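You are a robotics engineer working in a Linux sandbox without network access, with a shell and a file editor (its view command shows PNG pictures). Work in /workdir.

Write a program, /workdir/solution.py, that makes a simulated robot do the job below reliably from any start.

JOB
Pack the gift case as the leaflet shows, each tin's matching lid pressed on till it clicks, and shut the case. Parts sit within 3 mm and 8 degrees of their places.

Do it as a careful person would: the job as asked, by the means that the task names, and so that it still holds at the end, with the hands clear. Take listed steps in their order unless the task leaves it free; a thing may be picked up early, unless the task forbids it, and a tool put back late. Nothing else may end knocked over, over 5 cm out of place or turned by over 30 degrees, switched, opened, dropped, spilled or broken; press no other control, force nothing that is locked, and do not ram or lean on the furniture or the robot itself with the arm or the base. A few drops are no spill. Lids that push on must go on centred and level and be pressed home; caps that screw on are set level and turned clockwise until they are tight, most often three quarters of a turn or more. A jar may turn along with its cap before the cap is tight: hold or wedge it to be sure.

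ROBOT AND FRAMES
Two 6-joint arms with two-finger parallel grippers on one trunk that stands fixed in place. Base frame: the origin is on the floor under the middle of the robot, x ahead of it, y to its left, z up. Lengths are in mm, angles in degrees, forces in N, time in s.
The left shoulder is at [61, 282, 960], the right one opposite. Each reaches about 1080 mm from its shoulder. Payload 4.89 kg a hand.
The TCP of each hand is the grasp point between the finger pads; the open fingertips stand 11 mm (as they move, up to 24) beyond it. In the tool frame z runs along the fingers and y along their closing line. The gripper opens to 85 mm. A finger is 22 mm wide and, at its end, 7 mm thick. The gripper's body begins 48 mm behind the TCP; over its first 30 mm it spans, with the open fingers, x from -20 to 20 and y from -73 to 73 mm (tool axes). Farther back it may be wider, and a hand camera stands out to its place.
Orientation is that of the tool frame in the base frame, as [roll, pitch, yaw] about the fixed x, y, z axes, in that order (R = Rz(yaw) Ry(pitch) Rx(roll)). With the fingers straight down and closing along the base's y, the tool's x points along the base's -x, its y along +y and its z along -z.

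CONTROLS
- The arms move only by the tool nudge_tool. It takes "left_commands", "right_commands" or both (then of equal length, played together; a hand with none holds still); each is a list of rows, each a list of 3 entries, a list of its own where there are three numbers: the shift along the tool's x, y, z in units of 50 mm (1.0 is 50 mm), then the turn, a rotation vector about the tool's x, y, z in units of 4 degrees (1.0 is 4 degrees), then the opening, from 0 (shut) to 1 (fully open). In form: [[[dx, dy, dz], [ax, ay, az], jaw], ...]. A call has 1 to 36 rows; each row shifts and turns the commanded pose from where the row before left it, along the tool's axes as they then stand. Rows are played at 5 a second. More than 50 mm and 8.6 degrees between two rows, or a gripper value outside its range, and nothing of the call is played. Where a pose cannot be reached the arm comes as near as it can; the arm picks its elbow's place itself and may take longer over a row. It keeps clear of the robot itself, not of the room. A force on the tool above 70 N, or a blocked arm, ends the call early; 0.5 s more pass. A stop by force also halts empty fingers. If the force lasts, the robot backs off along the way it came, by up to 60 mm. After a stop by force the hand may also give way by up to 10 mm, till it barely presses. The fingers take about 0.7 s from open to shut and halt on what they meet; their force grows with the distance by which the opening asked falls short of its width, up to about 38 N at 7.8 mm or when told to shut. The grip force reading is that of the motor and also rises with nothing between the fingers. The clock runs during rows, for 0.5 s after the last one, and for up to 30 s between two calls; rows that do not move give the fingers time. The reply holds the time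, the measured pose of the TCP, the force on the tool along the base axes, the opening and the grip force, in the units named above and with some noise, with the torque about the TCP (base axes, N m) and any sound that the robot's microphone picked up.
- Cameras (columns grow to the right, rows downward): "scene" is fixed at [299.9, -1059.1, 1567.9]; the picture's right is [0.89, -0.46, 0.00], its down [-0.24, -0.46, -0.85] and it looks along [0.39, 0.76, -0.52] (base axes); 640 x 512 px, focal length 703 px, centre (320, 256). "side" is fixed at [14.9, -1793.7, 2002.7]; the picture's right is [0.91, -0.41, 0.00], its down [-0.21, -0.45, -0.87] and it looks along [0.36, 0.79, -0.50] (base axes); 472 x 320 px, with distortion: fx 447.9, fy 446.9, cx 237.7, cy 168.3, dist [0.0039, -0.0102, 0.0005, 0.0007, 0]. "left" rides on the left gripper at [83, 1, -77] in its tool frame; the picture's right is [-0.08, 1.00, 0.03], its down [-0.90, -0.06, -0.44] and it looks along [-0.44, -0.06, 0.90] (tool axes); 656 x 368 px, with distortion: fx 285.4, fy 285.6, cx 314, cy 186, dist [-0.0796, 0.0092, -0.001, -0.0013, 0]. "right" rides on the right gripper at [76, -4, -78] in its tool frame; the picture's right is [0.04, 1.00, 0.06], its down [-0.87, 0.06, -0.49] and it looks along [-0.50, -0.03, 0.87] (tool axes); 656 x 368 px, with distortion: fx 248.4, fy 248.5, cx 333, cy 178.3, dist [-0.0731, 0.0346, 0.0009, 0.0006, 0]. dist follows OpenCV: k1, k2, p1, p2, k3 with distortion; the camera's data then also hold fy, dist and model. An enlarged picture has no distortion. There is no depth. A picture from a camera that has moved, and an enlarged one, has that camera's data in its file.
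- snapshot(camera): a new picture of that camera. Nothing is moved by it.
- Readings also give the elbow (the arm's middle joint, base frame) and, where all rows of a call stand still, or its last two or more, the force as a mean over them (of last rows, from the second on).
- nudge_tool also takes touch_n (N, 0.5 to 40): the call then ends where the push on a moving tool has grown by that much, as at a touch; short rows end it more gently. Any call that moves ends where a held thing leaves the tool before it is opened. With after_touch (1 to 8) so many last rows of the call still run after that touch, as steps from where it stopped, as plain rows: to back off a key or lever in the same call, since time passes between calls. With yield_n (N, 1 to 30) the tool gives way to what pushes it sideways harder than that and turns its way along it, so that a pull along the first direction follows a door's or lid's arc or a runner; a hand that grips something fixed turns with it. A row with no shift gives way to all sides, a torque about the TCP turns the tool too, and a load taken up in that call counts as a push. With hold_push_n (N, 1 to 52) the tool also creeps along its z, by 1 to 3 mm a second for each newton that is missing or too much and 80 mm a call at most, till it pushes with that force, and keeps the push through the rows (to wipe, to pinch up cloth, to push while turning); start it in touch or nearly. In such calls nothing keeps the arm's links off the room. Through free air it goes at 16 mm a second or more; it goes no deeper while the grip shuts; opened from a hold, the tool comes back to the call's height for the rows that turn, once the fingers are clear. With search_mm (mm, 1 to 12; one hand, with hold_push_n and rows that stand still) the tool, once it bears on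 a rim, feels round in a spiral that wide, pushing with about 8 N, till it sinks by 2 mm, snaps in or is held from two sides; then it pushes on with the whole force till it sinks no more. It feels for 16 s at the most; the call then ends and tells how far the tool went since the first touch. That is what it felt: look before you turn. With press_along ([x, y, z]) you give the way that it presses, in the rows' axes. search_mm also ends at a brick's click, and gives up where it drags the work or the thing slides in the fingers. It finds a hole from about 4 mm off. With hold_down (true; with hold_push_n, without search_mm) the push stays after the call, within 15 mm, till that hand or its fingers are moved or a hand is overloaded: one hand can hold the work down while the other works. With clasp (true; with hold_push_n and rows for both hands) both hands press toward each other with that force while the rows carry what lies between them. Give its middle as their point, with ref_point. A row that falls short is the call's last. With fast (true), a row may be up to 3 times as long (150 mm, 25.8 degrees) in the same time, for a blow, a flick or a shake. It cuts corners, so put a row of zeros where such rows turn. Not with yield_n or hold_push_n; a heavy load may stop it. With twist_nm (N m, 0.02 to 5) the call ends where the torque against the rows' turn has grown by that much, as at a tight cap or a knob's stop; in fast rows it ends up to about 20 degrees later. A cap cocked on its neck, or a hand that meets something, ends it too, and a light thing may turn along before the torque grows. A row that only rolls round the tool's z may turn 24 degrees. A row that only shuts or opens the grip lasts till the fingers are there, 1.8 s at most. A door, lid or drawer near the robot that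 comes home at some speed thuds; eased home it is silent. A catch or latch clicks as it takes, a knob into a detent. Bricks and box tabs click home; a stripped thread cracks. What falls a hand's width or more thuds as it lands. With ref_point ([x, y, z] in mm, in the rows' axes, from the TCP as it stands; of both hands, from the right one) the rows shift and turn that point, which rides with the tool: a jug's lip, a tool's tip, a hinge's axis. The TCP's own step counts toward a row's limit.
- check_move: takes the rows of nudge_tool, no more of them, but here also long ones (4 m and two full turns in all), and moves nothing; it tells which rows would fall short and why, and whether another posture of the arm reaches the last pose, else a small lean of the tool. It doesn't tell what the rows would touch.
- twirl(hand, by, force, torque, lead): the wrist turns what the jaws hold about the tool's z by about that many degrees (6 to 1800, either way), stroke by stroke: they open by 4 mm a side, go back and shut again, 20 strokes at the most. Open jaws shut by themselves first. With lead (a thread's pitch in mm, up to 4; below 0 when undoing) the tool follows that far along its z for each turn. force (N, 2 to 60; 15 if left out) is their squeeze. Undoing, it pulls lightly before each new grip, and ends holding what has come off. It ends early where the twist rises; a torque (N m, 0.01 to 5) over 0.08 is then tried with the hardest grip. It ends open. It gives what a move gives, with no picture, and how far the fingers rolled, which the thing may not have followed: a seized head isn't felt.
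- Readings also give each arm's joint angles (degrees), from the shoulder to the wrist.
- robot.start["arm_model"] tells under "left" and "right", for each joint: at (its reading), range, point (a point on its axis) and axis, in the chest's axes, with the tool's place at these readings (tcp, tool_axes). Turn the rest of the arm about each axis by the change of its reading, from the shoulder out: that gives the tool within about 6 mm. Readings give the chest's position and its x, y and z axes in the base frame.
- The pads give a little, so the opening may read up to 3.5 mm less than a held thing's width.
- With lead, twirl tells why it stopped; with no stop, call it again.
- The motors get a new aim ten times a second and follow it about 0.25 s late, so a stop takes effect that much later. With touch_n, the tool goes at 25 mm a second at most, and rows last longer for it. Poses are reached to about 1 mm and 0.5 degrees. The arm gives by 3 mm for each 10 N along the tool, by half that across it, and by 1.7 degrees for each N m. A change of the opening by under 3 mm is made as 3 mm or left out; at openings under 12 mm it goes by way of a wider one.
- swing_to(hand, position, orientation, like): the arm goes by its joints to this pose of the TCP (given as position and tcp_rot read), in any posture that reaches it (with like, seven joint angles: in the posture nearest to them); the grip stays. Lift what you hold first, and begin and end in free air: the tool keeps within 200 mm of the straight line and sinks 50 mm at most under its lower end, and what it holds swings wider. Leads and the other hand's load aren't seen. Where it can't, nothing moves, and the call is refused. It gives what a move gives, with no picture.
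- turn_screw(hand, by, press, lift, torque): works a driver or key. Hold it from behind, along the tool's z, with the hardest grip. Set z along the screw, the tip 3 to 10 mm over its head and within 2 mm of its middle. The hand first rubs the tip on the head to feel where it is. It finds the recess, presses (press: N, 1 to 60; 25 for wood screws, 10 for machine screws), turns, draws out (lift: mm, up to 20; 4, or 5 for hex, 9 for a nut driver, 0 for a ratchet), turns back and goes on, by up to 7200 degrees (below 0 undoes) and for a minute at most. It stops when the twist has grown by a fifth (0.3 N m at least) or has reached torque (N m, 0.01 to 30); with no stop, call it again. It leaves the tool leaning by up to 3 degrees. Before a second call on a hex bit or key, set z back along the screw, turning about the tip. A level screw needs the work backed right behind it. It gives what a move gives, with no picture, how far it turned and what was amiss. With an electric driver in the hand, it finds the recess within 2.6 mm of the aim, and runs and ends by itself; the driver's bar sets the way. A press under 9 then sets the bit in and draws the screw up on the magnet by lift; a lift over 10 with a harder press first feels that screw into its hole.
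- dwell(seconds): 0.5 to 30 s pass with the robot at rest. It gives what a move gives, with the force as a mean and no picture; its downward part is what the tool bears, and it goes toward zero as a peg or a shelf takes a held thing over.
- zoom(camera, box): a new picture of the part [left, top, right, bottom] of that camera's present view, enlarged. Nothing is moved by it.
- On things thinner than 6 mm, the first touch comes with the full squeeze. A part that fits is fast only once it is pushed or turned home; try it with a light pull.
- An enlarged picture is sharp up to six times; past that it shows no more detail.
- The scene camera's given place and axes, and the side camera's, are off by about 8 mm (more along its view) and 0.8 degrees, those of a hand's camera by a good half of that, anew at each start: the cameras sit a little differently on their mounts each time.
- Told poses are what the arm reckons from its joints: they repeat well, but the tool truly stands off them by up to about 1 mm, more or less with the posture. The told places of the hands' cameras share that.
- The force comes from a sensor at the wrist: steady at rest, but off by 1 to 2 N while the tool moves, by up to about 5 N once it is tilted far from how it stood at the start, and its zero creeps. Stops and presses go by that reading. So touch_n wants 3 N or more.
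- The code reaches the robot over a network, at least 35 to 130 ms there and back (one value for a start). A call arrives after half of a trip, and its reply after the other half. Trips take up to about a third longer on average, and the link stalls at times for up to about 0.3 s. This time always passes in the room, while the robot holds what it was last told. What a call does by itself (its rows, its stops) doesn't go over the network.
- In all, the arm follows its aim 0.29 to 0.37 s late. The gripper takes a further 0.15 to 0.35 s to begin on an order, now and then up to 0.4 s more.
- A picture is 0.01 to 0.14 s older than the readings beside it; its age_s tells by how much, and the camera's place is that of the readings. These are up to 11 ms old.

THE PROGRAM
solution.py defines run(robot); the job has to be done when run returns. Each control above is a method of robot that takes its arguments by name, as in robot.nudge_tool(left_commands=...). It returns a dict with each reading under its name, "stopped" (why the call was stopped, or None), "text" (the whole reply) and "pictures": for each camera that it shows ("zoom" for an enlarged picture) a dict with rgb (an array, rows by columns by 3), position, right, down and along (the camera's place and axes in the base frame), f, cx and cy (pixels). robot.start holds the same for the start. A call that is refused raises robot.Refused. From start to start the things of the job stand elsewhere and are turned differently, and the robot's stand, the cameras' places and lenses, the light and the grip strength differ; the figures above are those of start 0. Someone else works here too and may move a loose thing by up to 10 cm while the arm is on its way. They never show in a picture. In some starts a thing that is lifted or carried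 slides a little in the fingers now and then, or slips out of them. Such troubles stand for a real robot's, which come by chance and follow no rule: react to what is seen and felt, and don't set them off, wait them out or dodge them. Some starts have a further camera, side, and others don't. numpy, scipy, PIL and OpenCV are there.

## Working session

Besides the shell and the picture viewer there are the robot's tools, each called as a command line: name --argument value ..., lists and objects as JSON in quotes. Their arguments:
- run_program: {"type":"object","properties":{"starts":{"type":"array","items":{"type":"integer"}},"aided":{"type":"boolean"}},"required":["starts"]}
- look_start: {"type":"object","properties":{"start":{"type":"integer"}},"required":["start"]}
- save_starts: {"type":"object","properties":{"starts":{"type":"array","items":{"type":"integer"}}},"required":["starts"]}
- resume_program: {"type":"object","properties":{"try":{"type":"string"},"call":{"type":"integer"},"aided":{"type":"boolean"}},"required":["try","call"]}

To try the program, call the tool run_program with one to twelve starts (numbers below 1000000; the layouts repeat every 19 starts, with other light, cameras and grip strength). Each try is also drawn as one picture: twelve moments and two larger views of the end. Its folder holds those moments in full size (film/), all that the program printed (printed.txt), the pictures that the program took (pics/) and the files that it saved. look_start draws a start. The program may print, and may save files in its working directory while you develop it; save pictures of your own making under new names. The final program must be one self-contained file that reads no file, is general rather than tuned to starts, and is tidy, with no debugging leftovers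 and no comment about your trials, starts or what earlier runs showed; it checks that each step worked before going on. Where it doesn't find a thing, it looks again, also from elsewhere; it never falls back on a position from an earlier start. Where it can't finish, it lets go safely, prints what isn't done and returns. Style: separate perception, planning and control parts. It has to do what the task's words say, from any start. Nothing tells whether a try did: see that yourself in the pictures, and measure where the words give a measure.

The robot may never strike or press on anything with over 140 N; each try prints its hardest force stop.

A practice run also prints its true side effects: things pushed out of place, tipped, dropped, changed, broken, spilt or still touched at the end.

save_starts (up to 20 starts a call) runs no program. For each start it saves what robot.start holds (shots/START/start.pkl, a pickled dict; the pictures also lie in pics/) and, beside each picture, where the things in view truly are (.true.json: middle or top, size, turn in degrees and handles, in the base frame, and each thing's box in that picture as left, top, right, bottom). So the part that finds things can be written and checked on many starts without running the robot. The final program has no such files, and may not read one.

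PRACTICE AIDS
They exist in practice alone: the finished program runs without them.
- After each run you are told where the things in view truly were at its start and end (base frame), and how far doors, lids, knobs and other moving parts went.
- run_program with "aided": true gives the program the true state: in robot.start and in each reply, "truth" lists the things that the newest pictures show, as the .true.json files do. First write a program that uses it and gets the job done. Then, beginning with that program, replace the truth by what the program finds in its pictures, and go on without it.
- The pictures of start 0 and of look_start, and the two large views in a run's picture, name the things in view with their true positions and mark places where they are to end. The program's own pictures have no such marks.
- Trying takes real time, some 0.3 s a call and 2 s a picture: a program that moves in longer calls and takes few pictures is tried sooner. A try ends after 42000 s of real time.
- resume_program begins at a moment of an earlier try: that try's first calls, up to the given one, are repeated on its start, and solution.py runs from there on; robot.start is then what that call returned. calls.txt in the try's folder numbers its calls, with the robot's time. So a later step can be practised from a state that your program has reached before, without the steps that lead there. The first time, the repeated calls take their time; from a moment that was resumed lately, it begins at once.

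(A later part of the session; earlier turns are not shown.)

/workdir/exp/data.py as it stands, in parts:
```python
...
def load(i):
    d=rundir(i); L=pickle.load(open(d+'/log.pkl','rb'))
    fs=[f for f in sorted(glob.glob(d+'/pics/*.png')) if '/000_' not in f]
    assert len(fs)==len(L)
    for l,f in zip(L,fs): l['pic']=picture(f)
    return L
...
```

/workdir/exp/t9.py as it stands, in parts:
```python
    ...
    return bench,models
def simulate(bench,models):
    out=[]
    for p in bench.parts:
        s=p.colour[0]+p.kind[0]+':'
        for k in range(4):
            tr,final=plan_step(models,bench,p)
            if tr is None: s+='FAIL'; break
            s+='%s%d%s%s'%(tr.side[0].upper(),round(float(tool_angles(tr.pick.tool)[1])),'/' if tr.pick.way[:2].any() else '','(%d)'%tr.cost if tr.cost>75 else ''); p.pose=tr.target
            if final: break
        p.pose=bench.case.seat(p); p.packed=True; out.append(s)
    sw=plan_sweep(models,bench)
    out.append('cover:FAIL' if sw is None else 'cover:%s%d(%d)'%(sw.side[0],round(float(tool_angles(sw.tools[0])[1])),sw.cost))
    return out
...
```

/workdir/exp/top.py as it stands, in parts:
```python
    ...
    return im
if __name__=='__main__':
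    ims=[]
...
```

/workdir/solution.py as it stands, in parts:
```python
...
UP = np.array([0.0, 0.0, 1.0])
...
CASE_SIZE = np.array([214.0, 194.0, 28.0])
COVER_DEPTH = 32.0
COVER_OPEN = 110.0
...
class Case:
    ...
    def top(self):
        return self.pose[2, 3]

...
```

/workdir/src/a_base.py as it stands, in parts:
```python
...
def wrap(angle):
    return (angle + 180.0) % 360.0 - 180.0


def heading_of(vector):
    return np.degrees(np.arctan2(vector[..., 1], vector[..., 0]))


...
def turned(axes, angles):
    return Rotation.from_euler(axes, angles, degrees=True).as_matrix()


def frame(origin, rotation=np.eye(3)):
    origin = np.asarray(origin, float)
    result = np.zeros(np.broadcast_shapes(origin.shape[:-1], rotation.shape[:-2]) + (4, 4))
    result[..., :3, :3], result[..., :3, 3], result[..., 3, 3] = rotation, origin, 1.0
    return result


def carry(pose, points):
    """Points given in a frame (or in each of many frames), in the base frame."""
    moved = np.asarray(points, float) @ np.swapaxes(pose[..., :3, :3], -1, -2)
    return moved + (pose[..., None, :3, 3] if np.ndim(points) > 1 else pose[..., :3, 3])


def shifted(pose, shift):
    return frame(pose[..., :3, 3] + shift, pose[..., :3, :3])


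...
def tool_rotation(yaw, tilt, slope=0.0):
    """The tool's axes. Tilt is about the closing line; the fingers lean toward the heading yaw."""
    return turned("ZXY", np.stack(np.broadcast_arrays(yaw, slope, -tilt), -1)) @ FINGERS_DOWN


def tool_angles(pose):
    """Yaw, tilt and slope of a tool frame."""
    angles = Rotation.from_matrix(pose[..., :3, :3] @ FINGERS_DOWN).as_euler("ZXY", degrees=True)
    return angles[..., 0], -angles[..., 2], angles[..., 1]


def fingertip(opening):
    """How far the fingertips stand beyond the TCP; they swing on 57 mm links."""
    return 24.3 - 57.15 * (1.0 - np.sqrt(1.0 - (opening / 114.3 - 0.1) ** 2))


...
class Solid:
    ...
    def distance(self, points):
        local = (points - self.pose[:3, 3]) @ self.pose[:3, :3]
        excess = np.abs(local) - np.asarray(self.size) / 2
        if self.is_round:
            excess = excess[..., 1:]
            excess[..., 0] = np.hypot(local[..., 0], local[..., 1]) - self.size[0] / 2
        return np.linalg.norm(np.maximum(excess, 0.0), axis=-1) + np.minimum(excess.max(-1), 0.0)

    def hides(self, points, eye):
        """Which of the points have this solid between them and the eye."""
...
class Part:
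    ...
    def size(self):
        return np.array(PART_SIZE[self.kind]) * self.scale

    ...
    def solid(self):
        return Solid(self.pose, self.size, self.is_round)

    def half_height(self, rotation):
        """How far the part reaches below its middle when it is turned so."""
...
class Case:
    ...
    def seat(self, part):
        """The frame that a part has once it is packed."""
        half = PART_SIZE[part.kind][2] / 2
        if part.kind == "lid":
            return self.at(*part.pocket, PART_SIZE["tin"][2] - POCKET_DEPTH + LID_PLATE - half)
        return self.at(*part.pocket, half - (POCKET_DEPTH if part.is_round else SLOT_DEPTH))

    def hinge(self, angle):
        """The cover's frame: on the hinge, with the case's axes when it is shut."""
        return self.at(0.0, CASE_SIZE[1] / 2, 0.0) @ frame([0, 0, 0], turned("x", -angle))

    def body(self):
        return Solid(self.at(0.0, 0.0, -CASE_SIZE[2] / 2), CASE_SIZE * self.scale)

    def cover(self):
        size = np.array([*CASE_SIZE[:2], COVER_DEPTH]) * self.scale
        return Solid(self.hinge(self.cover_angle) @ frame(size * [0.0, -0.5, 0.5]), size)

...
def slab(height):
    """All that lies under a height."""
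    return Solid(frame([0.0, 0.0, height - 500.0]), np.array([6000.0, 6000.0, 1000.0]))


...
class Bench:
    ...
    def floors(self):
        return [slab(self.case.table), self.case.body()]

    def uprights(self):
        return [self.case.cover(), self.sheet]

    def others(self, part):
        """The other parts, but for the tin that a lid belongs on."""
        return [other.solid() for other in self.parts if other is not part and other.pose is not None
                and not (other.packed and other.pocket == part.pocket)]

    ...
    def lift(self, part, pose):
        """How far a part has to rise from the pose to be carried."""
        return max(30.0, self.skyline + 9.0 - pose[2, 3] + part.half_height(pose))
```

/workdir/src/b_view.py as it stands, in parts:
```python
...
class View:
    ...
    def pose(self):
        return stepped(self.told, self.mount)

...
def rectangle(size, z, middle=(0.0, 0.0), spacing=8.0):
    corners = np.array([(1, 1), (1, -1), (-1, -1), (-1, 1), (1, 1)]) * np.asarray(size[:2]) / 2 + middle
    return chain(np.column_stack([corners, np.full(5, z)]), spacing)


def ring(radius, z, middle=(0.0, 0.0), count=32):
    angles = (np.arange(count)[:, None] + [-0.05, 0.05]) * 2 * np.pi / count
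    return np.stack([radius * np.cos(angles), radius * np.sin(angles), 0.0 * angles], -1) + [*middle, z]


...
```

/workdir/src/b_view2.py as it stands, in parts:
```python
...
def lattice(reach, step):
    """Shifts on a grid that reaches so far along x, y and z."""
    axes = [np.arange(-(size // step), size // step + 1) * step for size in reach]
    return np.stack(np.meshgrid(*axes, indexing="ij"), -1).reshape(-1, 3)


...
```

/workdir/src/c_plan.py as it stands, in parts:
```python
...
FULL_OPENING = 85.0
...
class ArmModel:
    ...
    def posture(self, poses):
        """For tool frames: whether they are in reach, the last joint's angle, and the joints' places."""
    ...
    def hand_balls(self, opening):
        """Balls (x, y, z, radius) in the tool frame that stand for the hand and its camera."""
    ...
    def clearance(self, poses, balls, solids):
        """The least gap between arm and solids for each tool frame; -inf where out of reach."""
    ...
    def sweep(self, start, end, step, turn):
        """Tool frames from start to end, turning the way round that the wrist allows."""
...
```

View /workdir/view/m.png

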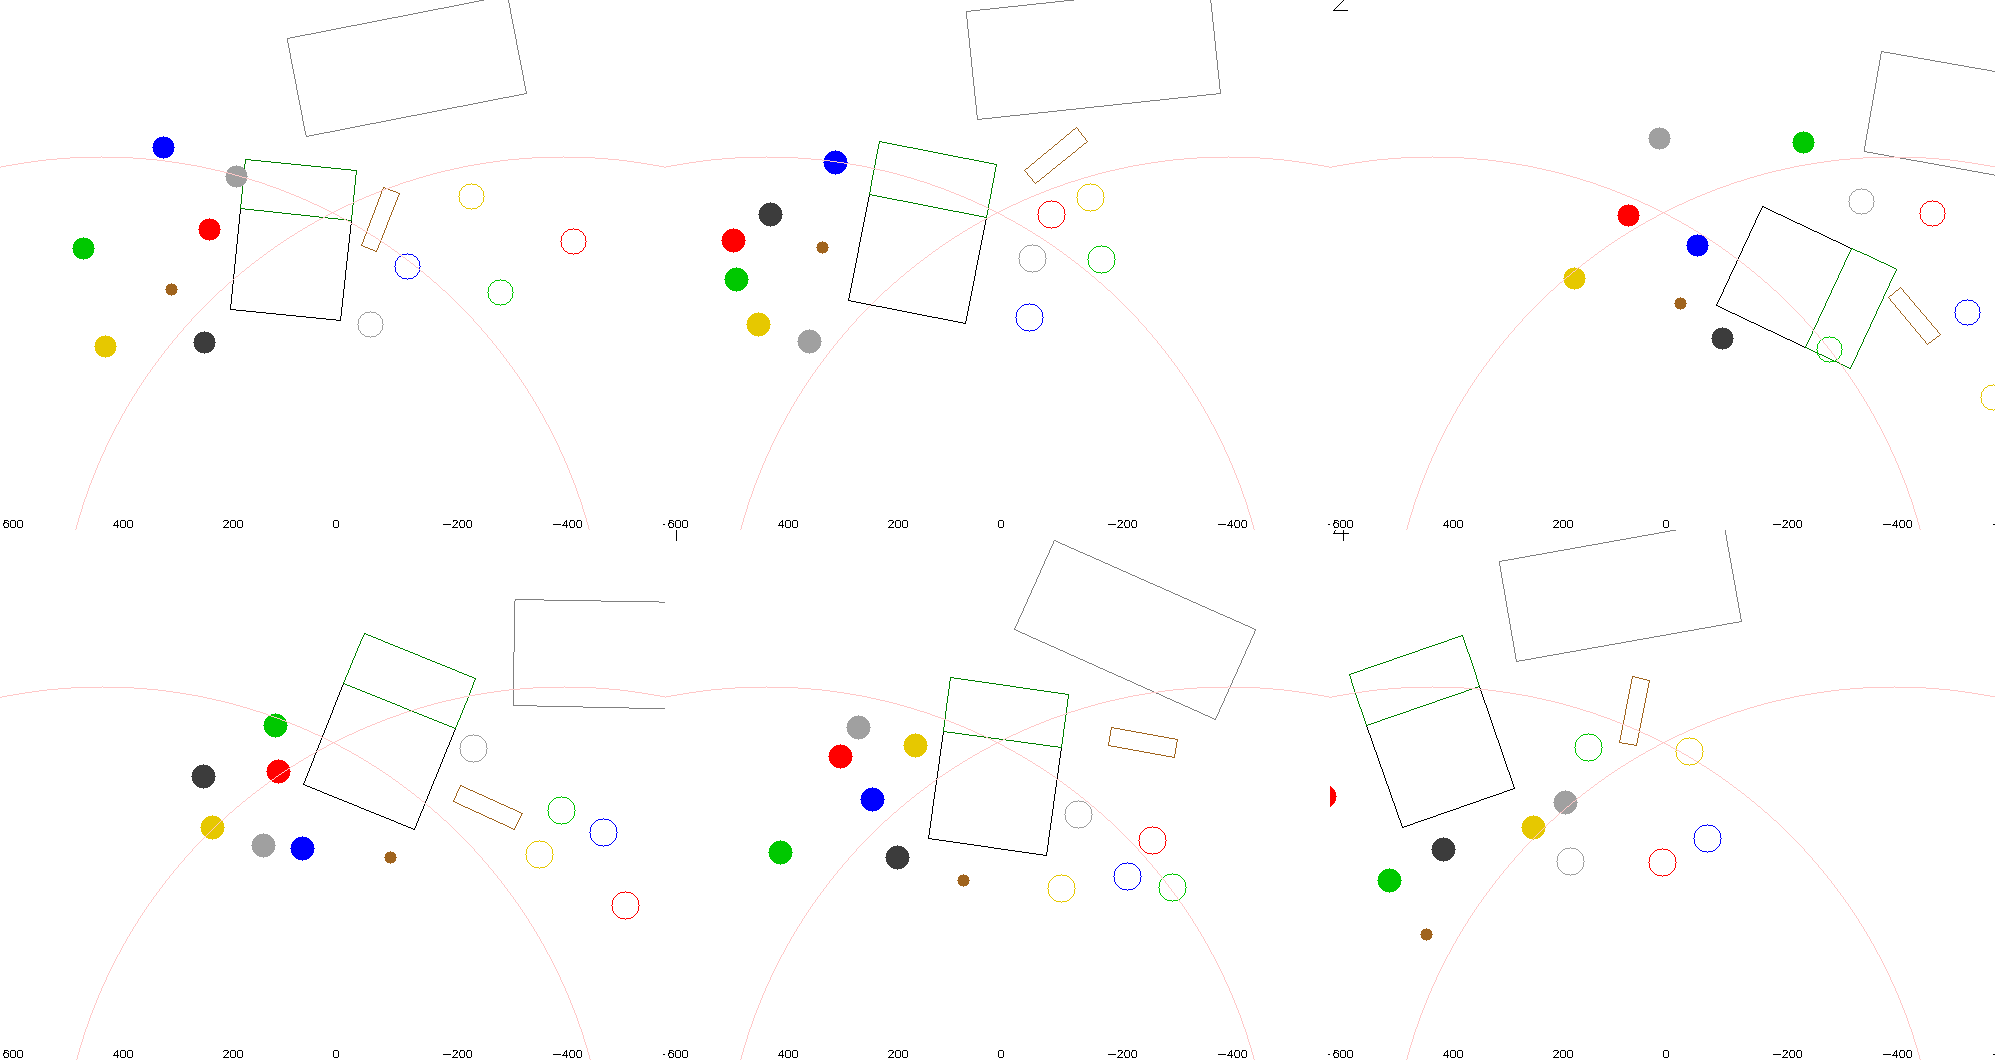

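```bash
cd /workdir
cat > src/c_plan2.py <<'EOF'
# How far the fingertips reach down a part's side.
GRIP_DEPTH = {"tin": 19.0, "lid": 10.4, "infuser": 17.0, "timer": 21.0, "scoop": 7.6}
RELEASE_GAP = 3.0
PAD_HALF_WIDTH = 11.0
# Ways to draw a part out where it cannot rise straight, as run over rise in the case's axes.
RETREATS = [(0.0, 0.7, 0.0), (0.7, 0.0, 0.0), (-0.7, 0.0, 0.0), (0.0, -0.7, 0.0), (0.0, 1.8, 0.0)]


@dataclass
class Access:
    """A tool frame at a part, the shift from there up into free air, and the opening on that way."""
    cost: float
    tool: np.ndarray
    way: np.ndarray
    opening: float

    @property
    def hover(self):
        return shifted(self.tool, self.way)


@dataclass
class Transfer:
    """How an arm takes a part, with the tool's frame in the part's as the hold, and where it sets it down."""
    cost: float
    side: str
    pick: Access
    hold: np.ndarray
    target: np.ndarray = None


def cheapest(plans):
    return min((plan for plan in plans if plan), key=lambda plan: plan.cost, default=None)


def alike(part, pose, step=10.0):
    """The frames in which the part looks as it does in this one."""
    return pose @ frame([0, 0, 0], turned("z", np.arange(0.0, 360.0, step if part.is_round else 180.0)[:, None]))


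def part_balls(part, hold, radius=0.0):
    """Balls round a held part, in the tool frame."""
    rims = [ring(part.size[0] / 2, z, count=12) if part.is_round else rectangle(part.size, z, spacing=30.0)
            for z in (-part.size[2] / 2, part.size[2] / 2)]
    return np.pad(carry(np.linalg.inv(hold), np.concatenate(rims)[:, 0]), ((0, 0), (0, 1)), constant_values=radius)


def tip_at(point, rotation, opening, cornering):
    """The tool frame with its fingertips' lowest part at the point: their edge, or in a tilt their corner."""
    rise = rotation[..., 2, 0]
    across = -PAD_HALF_WIDTH * np.clip(rise * cornering, -1.0, 1.0)
    anchor = rotation[..., 0] * across[..., None] + rotation[..., 2] * fingertip(opening)
    anchor[..., 2] = rotation[..., 2, 2] * fingertip(opening) - PAD_HALF_WIDTH * np.abs(rise)
    return frame(point - anchor, rotation)


def holds(part):
    """Ways to hold a part by its upper end, best first: costs and tool frames in the part's frame."""
    depths = [(1.0, 1.5, 0.0), (1.0, 0.0, 25.0), (0.6, 1.5, 40.0)]
    found = []
    for tilt, (depth, cornering, cost), along in itertools.product(
            range(-60, 51, 5), depths, [0] if part.is_round else [0, -25, 25]):
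        point = np.array([along, 0.0, part.size[2] / 2 - depth * GRIP_DEPTH[part.kind] * part.scale])
        found.append((cost + abs(tilt) + abs(along), tip_at(point, tool_rotation(0.0, tilt), part.size[1], cornering)))
    return sorted(found, key=lambda hold: hold[0])


def access(model, bench, part, poses, hold, gap=RELEASE_GAP, retreats=()):
    """The best way for the hand to and from a part in one of the poses, or None."""
    opening = part.size[1] + 2 * gap
    opened = model.hand_balls(opening)
    hand = np.unique(np.vstack([opened, model.hand_balls(part.size[1])]), axis=0)
    laden = np.vstack([hand, part_balls(part, hold, -4.0)])
    tools = poses @ hold
    for solids in (bench.floors(), bench.uprights()):
        tools = tools[model.clearance(tools, hand, solids) > 0.8]
    for lean in [np.zeros(3), *retreats] if len(tools) else []:
        way = (UP + lean) * bench.lift(part, poses[0])
        path = np.concatenate([shifted(tools, way * share) for share in (0.0, 0.12, 0.3, 0.5, 0.75, 1.0)])

        def room(balls, solids):
            return model.clearance(path, balls, solids).reshape(-1, len(tools)).min(0)

        to_parts, to_uprights = room(laden, bench.others(part)), room(laden, bench.uprights())
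        costs = (5.0 * np.maximum(9.0 - to_parts, 0.0) + 2.0 * np.maximum(18.0 - to_uprights, 0.0)
                 + 0.03 * np.abs(model.posture(tools)[1]) + 300.0 * np.abs(tools[:, 2, 1])
                 + 20.0 * np.linalg.norm(lean) + 4.0 * (8.0 - gap))
        costs[(to_parts < 1.0) | (to_uprights < 3.0)] = np.inf
        if lean.any():
            costs[(room(opened, [part.solid()]) < 2.0) | (room(hand, bench.floors()) < 0.8)] = np.inf
        if np.isfinite(costs.min()):
            return Access(costs.min(), tools[np.argmin(costs)], way, opening)
    return None


def takings(models, bench, part, by_foot=False):
    """The ways to take a part where it lies, best hold first. The scoop rights itself between sloping fingers."""
    slopes = [[0.0]] if part.is_round else [[0.0], [-7.0], [7.0], [-14.0], [14.0], [-20.0], [20.0]]
    poses = (alike(part, part.pose)[:, None] @ frame([0, 0, 0], turned("x", slopes))).reshape(-1, 4, 4)
    retreats = RETREATS @ bench.case.pose[:3, :3].T
    for cost, hold in holds(part):
        hold = OVERTURN @ hold if by_foot else hold
        for side, model in models.items():
            pick = cheapest(access(model, bench, part, poses, hold, gap, retreats) for gap in (8.0, 3.5))
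            if pick:
                yield Transfer(cost, side, pick, hold)


def plan_transfer(models, bench, part, ways, targets):
    """The best of the ways to take a part for bringing it to one of the targets, or None."""
    chosen = None
    for taking in ways:
        if chosen and taking.cost > chosen.cost - 30.0:
            break
        place = access(models[taking.side], bench, part, targets, taking.hold)
        if place:
            chosen = cheapest([chosen, replace(taking, cost=taking.cost + taking.pick.cost + place.cost,
                                               target=place.tool @ np.linalg.inv(taking.hold))])
    return chosen


def free_spots(bench, part):
    """Roomy spots on the bench, those first that both arms reach with ease."""
    spots = lattice((400.0, 800.0, 0.0), 20.0) + [np.mean(WORK_SPACE[0]), 0.0, bench.case.table + 10.0]
    spots = spots[[cv2.pointPolygonTest(bench.extent, spot[:2].tolist(), True) > 15.0 for spot in spots]]
    solids = [bench.case.body(), replace(bench.case, cover_angle=COVER_OPEN).cover(), bench.sheet, *bench.others(part)]
    room = np.min([solid.distance(spots + UP * rise) for rise in (0.0, 100.0, 200.0) for solid in solids], axis=0)
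    room -= part.size[0] / 2
    costs = np.hypot(spots[:, 0] - 700.0, spots[:, 1]) + 5.0 * np.maximum(70.0 - room, 0.0)
    costs[room < 20.0] = np.inf
    for _ in range(12):
        if np.isfinite(costs.min()):
            spot = spots[np.argmin(costs)]
            costs[np.linalg.norm(spots - spot, axis=1) < 70.0] = np.inf
            yield spot[:2]


def resting(bench, part, spot, rotation=np.eye(3)):
    """The poses of a part that rests so on the bench, at all headings."""
    turns = turned("z", np.arange(0.0, 360.0, 15.0)[:, None]) @ rotation
    return frame([*spot, bench.case.table + part.half_height(rotation)], turns)


def plan_packing(models, bench, part):
    """The transfer that takes a part to its seat in one hold, or None."""
    return plan_transfer(models, bench, part, takings(models, bench, part), alike(part, bench.case.seat(part)))


def plan_relay(models, bench, part):
    """A transfer to a better spot on the bench, or None: upright if that can be, else after a first quarter turn."""
    upward = part.pose[2, 2]
    quarter_turns = turned("y", [[90.0], [-90.0]])
    for upright in [True] * bool(upward > -0.3) + [False] * bool(upward < 0.9):
        ways = takings(models, bench, part, by_foot=not upright and upward < 0.0)
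        for spot in free_spots(bench, part):
            ways, unused = itertools.tee(ways)
            standing = resting(bench, part, spot)
            lying = np.concatenate([resting(bench, part, spot, turn) for turn in quarter_turns])
            first = plan_transfer(models, bench, part, unused, standing if upright else lying)
            if first:
                then, moved = supposing(bench, part, first.target)
                targets = alike(part, bench.case.seat(part)) if upright else standing
                if plan_transfer(models, then, moved, takings(models, then, moved), targets):
                    return first
    return None


def supposing(bench, part, pose):
    """The bench and the part as they would be with the part in that pose and the cover open."""
    moved = replace(part, pose=pose)
    parts = [moved if other is part else other for other in bench.parts]
    return replace(bench, parts=parts, case=replace(bench.case, cover_angle=COVER_OPEN)), moved


def tool_choices(least_tilt, most_tilt):
    yaw, tilt = (grid.ravel() for grid in np.meshgrid(np.arange(-180.0, 180.0, 10.0),
                                                      np.arange(least_tilt, most_tilt + 1.0, 5.0)))
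    return yaw, tilt, tool_rotation(yaw, tilt)


def plan_look(model, bench, point, distance, swing, balls):
    """A tool frame that shows the point from a distance, turned by about swing from the arm's line, or None."""
    yaw, tilt, rotations = tool_choices(-30.0, 35.0)
    tools = frame(point - rotations @ carry(model.camera, [0.0, -0.1 * distance, distance]), rotations)
    eyes = (tools @ model.camera)[:, :3, 3]
    hidden = np.mean([bench.case.cover().hides(eyes, point + shift) for shift in lattice((25, 25, 0), 25.0)], axis=0)
    costs = np.abs(wrap(yaw - swing - heading_of(point - model.base))) + 2.0 * np.abs(tilt + 5.0) + 150.0 * hidden
    costs[model.clearance(tools, balls, [slab(bench.skyline), *bench.uprights()]) < 25.0] = np.inf
    return tools[np.argmin(costs)] if np.isfinite(costs.min()) else None


def plan_press(model, bench, lid, present):
    """How shut fingertips get onto the middle of a lid, as upright as they can, or None."""
    yaw, tilt, rotations = tool_choices(-40.0, 45.0)
    tools = tip_at(bench.case.seat(lid)[:3, 3] + UP * lid.size[2] / 2, rotations, 0.0, 12.0)
    room = np.min([model.clearance(shifted(tools, UP * rise), model.hand_balls(0.0), bench.uprights())
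                   for rise in (-20.0, 0.0, 25.0)], axis=0)
    costs = np.abs(tilt) + 0.1 * np.abs(wrap(yaw - tool_angles(present)[0])) + 2.0 * np.maximum(15.0 - room, 0.0)
    costs[room < 2.0] = np.inf
    return Access(costs.min(), tools[np.argmin(costs)], UP * 25.0, 0.0) if np.isfinite(costs.min()) else None


EOF
cat > src/c_plan3.py <<'EOF'
@dataclass
class Swing:
    """The tool frames on which the fingers come down to the cover and lead it round its hinge."""
    cost: float
    side: str
    tools: np.ndarray


def swing_frames(case, arc, spot, rotation, touch):
    """Tool frames that keep the tool's point touch at a spot of the cover, after one above the first."""
    points = np.array([carry(case.hinge(angle), np.array(spot) * case.scale) for angle in arc])
    return frame(np.vstack([points[0] - 50.0 * rotation[:, 2], points]) - rotation @ touch, rotation)


def first_sound(swings, models, bench, opening, sense):
    """The cheapest swing that starts clear of the cover and meets it with nothing but the fingers."""
    for swing in sorted(swings, key=lambda swing: swing.cost):
        model, pushed = models[swing.side], replace(bench.case)
        hand = model.hand_balls(opening)
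        entry = model.sweep(swing.tools[0], swing.tools[1], 8.0, 5.0)
        if (model.clearance(swing.tools, hand, [bench.sheet, slab(bench.skyline)]).min() < 8.0
                or model.clearance(entry, hand, [pushed.cover()]).min() < 6.0):
            continue
        for tool in swing.tools[:, None]:
            for _ in range(12):
                pushed.cover_angle += 0.5 * sense * (model.clearance(tool, hand, [pushed.cover()])[0] < 0.0)
            if model.clearance(tool, hand[hand[:, 2] < fingertip(opening) - 50.0], [pushed.cover()])[0] < 6.0:
                break
        else:
            return swing
    return None


def plan_tipping(models, bench, goal):
    """Open fingers astride the cover's upper edge turn it to an angle at which it stays, or None."""
    case = bench.case
    sense = np.sign(goal - case.cover_angle)
    arc = np.linspace(case.cover_angle - 4.5 * sense, goal, 12)
    swings = []
    for across, askew, flip, tilt, slope in itertools.product(
            (0.0, -45.0, 45.0, -85.0, 85.0), (0, -15, 15), (0, 180), range(-40, 41, 10), range(-24, 25, 8)):
        rotation = tool_rotation(heading_of(case.pose[:3, 0]) + askew + flip, tilt, slope)
        pad = [0.0, (sense if flip else -sense) * FULL_OPENING / 2, fingertip(FULL_OPENING) - 18.0]
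        tools = swing_frames(case, arc, (across, -CASE_SIZE[1], COVER_DEPTH * (sense < 0)), rotation, pad)
        swings += [Swing(0.2 * abs(across) + abs(askew) + 0.5 * abs(tilt) + abs(slope), side, tools)
                   for side, model in models.items() if model.posture(tools)[0].all()]
    return first_sound(swings, models, bench, FULL_OPENING, sense)


def plan_shutting(models, bench):
    """Shut fingertips go round the hinge from behind the cover until it is nearly down, or None."""
    case = bench.case
    arc = np.arange(case.cover_angle + 18.0, 6.0, -4.0)
    swings = []
    for across, (_, tilt, rotation) in itertools.product((0.0, -45.0, 45.0, -80.0, 80.0), zip(*tool_choices(-40.0, 40.0))):
        inward = rotation[:, 2] @ case.pose[:3, :3]
        lean = np.degrees(np.arctan2(inward[1], -inward[2]))
        if lean < 20.0:
            tools = swing_frames(case, arc, (across, -170.0, COVER_DEPTH), rotation, [0.0, 0.0, fingertip(0.0)])
            cost = (0.2 * abs(across) + 0.3 * abs(tilt) + abs(lean + 15.0)
                    + 25.0 * abs(rotation[:, 1] @ case.pose[:3, 1]))
            swings += [Swing(cost, side, tools) for side, model in models.items() if model.posture(tools)[0].all()]
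    return first_sound(swings, models, bench, 0.0, -1.0)


EOF
python - <<'EOF'
import re
s=open('/workdir/exp/t9.py').read()
a=s.index('def simulate'); b=s.index("if __name__")
s=s[:a]+'''def simulate(bench,models,only=None):
    out=[]
    for p in bench.parts:
        s=p.colour[0]+p.kind[0]+':'
        for k in range(4 if only is None or p in only else 0):
            tr=plan_packing(models,bench,p); final=bool(tr)
            tr=tr or plan_relay(models,bench,p)
            if tr is None:
                sw=plan_tipping(models,bench,78.); bench.case.cover_angle=78.
                tr=plan_relay(models,bench,p); sw2=plan_tipping(models,bench,107.); bench.case.cover_angle=107.
                s+='TIP(%s,%s)'%(sw and round(sw.cost),sw2 and round(sw2.cost))
            if tr is None: s+='FAIL'; break
            a=tool_angles(tr.pick.tool)
            s+='%s%d%s%s%s'%(tr.side[0].upper(),round(float(a[1])),'s%d'%a[2] if abs(a[2])>1 else '','/' if tr.pick.way[:2].any() else '','(%d)'%tr.cost if tr.cost>75 else ''); p.pose=tr.target
            if final: break
        p.pose=bench.case.seat(p); p.packed=True
        if s[-1]!=':': out.append(s)
    if only is not None: return out
    sw=plan_shutting(models,bench); s='cover:'
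    if sw is None:
        t=plan_tipping(models,bench,78.); s+='TIP(%s)'%(t and round(t.cost)); bench.case.cover_angle=78.; sw=plan_shutting(models,bench)
    out.append(s+('FAIL' if sw is None else '%s%d(%d)'%(sw.side[0],round(float(tool_angles(sw.tools[0])[1])),sw.cost)))
    return out
'''+s[b:]
open('/workdir/exp/t9.py','w').write(s)
EOF
cd exp; export OMP_NUM_THREADS=1 OPENBLAS_NUM_THREADS=1; (python t9.py 2 3 7 0 4 5 6 8 9 10 > a.txt 2>&1 &  python t9.py 12 11 14 1 13 15 16 17 18 > b.txt 2>&1; wait); cat a.txt b.txt
```

```text
2 wt:L30/(119) bt:L-10 rl:R5 gl:R15 ws:R25s7(137) cover:TIP(16)l10(29) 14s
3 bt:L5 yl:R5 rl:R15 gl:L10 ws:R-25s-6(102) cover:TIP(16)l15(34) 10s
7 yt:R5 rt:R5 gt:R25 gl:R10 si:L10 cover:TIP(24)r-15(44) 9s
0 bl:R20 rl:L-5 gl:L15 cover:TIP(5)l-5(22) 11s
4 wt:R-5 bt:L-20 gt:L-5 rl:R30/(84) gl:R-10 ws:R10 wt:L-15 si:L5 cover:r15(4) 9s
5 wt:R25 bt:L-15R0 yt:R5 rl:R-10 gl:R-10 wt:R-30 cover:r-15(5) 10s
6 yt:L-20 wl:R15 yl:L15 rl:L35 gl:L15 wt:L-10 si:L10 cover:l25(44) 8s
8 gt:L5 bl:L35 yl:L-5 gl:L5 ws:R35(83) cover:r-15(26) 10s
9 bt:L5/ yt:L5 rl:R-10 gl:R-10 ws:R15 cover:l15(6) 7s
10 wt:L-20 yt:R10 rt:R15 yl:R10 rl:R-5 gl:R-5 wt:L35 si:L15 cover:l-15(6) 10s
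12 wt:L-35 yt:L5 rt:R10 gt:R15 gl:TIP(0,0)R25/(87)R0 ws:R5 cover:r-15(6) 14s
11 yt:L5 gl:R5 cover:TIP(27)r-20(41) 8s
14 yl:L5 rl:L-5 gl:L-5 ws:L10 cover:TIP(16)l15(34) 8s
1 wl:R5 rl:R20 gl:L-5 cover:TIP(5)l5(23) 11s
13 wt:L5/ bt:L-15 gt:L20 bl:L-15 yl:R15 gl:L35 ws:R0L10 cover:l-10(25) 11s
15 yt:L5 gt:R40(127) rl:R-5 gl:R-5 wt:L15 si:L10 cover:l-15(5) 7s
16 bt:R35/ yt:L-20/ wl:R40(77) bl:R-15 yl:R-15(108) rl:L-10 gl:R25(89) ws:R-10L40(98) wt:L-5 cover:l15(4) 22s
17 yt:L10 gt:R5 wl:R35(82) yl:R-10 gl:R30 ws:R-5 si:R-5 cover:r-15(4) 6s
18 yt:L5 rt:L30 cover:TIP(10)r-10(28) 8s
```

```bash
cd /workdir && cat exp/collect.py; sed -n 1,200p exp/t5.py; ls runs/010_start18 runs/007*; python -c "
import pickle
L=pickle.load(open('/workdir/runs/010_start18/log.pkl','rb'))
for t in L[3]['truth'][:4]: print(t)
"
```

```text
def camera_frame(picture):
    axes = np.array([picture["right"], picture["down"], picture["along"]], float).T
    return frame(picture["position"], Rotation.from_matrix(axes).as_matrix())
def run(robot):
    import pickle
    arms={h:Arm(robot,h) for h in('left','right')}
    log=[]; truth={}
    def note(r):
        for t in r['truth']: truth[(t['name'],tuple(t['centre']))]=t
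    note(robot.start)
    def snap(a,tag):
        r=robot.snapshot(camera=a.side); note(r)
        log.append(dict(tag=tag,side=a.side,tool=a.pose,opening=a.opening,truth=r['truth']))
    def P(x,y,z,yaw=0,tilt=0): return frame([x,y,z],tool_rotation(yaw,tilt))
    sg={'left':1,'right':-1}
    def park(a): a.move(P(450,sg[a.side]*480,1080))
    for a in arms.values():
        p=a.pose[:3,3]; a.move(P(p[0],p[1],1080),P(450,sg[a.side]*480,1080))
    for a in arms.values():
        for x,y in ((540,450),(790,450),(790,150),(540,150)):
            a.move(P(x,y*sg[a.side],1080)); snap(a,'survey')
        if a.side=='right':
            for y in (0,-350): a.move(P(720,y,1060,0,25)); snap(a,'leaflet')
        park(a)
    c=[t for t in truth.values() if t['name']=='gift case'][-1]
    case=Case(frame([*c['centre'][:2],c['foot_top_z'][1]],turned('z',c['yaw'])),c['size'][0]/214)
    solids=[case.body(),case.cover(),Solid(frame([0,0,case.table]),[4000,4000,110])]
    def goto(a,g):
        w=route(a.model,a.pose,g,a.model.hand_balls(a.opening),solids)
        if w is None: print('no route'); return False
        st=a.move(*w)
        e=a.pose[:3,3]-g[:3,3]
        if st or np.abs(e).max()>5: print(a.side,st,np.round(e,1))
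        return True
    yaw,tilt=[g.ravel() for g in np.meshgrid(np.arange(-180,180,10.),np.arange(-30,41,5.))]
    R=tool_rotation(yaw,tilt)
    for a in arms.values():
        C=case.pose[:3,3]; hd=heading_of(C-a.model.base)
        for dy,ti,dist in ((-70,0,340),(0,-25,330),(70,0,340),(0,15,300),(None,0,230)):
            poses=frame(C-R@carry(a.model.camera,[0,-0.1*dist,dist]),R)
            gap=a.model.clearance(poses,a.model.hand_balls(85),solids)
            want=hd+dy if dy is not None else c['yaw']+90
            cost=np.abs(wrap(yaw-want))+2*np.abs(tilt-ti)+1e4*(gap<25)
            i=np.argmin(cost)
            if cost[i]<1e4 and goto(a,poses[i]): snap(a,'case')
        things=[t for t in truth.values() if t['name'] not in('gift case','gift case lid','leaflet') and (t['name'] in('gift tin lid','bamboo scoop'))==(a.side=='right')]
        a.set_opening(70)
        for t in things:
            poses=frame(np.array([*t['centre'][:2],case.table+74])-R@[0,0,16],R)
            gap=a.model.clearance(poses,a.model.hand_balls(70),solids)
            cost=np.abs(a.model.posture(poses)[1])*0.2+2*np.abs(tilt)+1e4*(gap<10)
            i=np.argmin(cost)
            if cost[i]>1e4: print('cannot reach',t)
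            elif goto(a,poses[i]): snap(a,'close')
        goto(a,P(450,sg[a.side]*480,1080))
    pickle.dump(log,open('log.pkl','wb'))
from dev import *
import pickle
C=pickle.load(open('calib.pkl','rb'))
def scene(i,tags=('close',),which=3):
    L=data.load(i); T=data.truths(L); case=Case(C[i][which].copy(),C[i][which+1]); cams={}
    for k,side in enumerate(('left','right')):
        l=[l for l in L if l['side']==side][0]; cams[side]=HandCamera(l['pic'],l['tool']); cams[side].mount[:]=C[i][which+2][6*k:6*k+6]
    for side,c in cams.items(): c.find_foam(case,[c.view(l['pic'],l['opening']) for l in L if l['tag']=='survey' and l['side']==side])
    L=[l for l in L if l['tag'] in tags]
    for l in L: l['view']=cams[l['side']].view(l['pic'],l['opening'])
    parts=[]
    for k,t in T.items():
        if ' ' in k:
            p=Part(k.split()[1],{'sand':'wooden','bamboo':'wooden'}.get(k.split()[0],k.split()[0]),case.scale); p.pose=frame([*t['centre'][:2],case.table+p.size[2]/2],turned('z',t['yaw'])); parts.append(p)
    return L,T,case,parts,cams
def closest(L,p):
    l=min([l for l in L if l['tag']=='close'],key=lambda l:np.linalg.norm(l['tool'][:3,3]-p.pose[:3,3]))
    return l if np.linalg.norm((l['tool'][:3,3]-p.pose[:3,3])[:2])<25 else None
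if __name__=='__main__':
  acc={}; rows=[]; E={}
  for i in range(19):
    L,T,case,parts,cams=scene(i)
    for p in parts:
        l=closest(L,p)
        if l is None: continue
        v=l['view']; P=np.linalg.inv(v.pose)@p.pose; o=part_outline(p,np.linalg.inv(P)[:3,3]); o=o[v.sees(carry(p.pose,o.mean(1)))]
        st=fit([v],[o],lambda s:[stepped(P,s)],np.array([3,3,.1,0,0,0 if p.is_round else 2]),1.0); 
        s2=fit([v],[o],lambda s:[stepped(P,s)],np.array([3,3,3,3,3,0 if p.is_round else 2]),0.6,st); 
        P=stepped(P,st); E.setdefault(p.kind,[]).append(np.r_[st[[0,1,5]],s2[2],np.hypot(*s2[3:5])])
        tg,n,w=nearest_edges(v,carry(P,o),0.4); m=o.mean(1); a=v.pixels(carry(P,m)); n=unit(n)
        rad=unit(m*[1,1,0]) if p.is_round else np.sign(m*[0,1,0])
        J=np.stack([np.sum((v.pixels(carry(P,m+d))-a)*n,1) for d in(rad,UP)],1); r=np.sum((tg-a)*n,1)
        eye=np.linalg.inv(P)[:3,3]
        for mm,oo,j,rr,ww in zip(m/p.scale,o,J,r,w):
            if p.is_round:
                key=(p.kind,round(np.hypot(*mm[:2]),1),round(mm[2],1) if abs(oo[0,2]-oo[1,2])<1e-6 else 99)
                key+=(int(np.round(unit(mm[:2])@unit(eye[:2]))),)
            else:
                if abs(oo[0,0]-oo[1,0])<1e-6: continue
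                key=(p.kind,round(abs(mm[1]),1),round(mm[2],1),0)
            acc.setdefault(key,[]).append((*j,rr,ww))
  for k in sorted(acc):
    a=np.array(acc[k]); w=a[:,3]; J=a[:,:2]
    x=np.linalg.solve(J.T*w@J+np.eye(2)*(0.05*w.sum()+1),J.T*w@a[:,2])
    print(k[0],*map(float,k[1:]),len(a),'w%.2f'%w.mean(),x)
  for k in E: print(k,np.mean(E[k],0),np.std(E[k],0))
runs/007_start9:
calls.txt
film
film.png
pics
printed.txt
solution.py

runs/010_start18:
calls.txt
film
film.png
log.pkl
pics
printed.txt
solution.py
{'name': 'gift case', 'centre': [755.0, -64.0, 743.0], 'size': [219.0, 199.0, 29.0], 'yaw': -99.0, 'tilt': 0, 'foot_top_z': [729.0, 757.0]}
{'name': 'gift tin', 'centre': [865.0, 102.0, 752.0], 'size': [47.0, 47.0, 47.0], 'yaw': 123.0, 'tilt': 0, 'foot_top_z': [729.0, 776.0]}
{'name': 'gift tin', 'centre': [1042.0, 122.0, 752.0], 'size': [47.0, 47.0, 47.0], 'yaw': -76.0, 'tilt': 0, 'foot_top_z': [729.0, 776.0]}
{'name': 'gift tin', 'centre': [815.0, 237.0, 752.0], 'size': [47.0, 47.0, 47.0], 'yaw': -128.0, 'tilt': 0, 'foot_top_z': [729.0, 776.0]}
```

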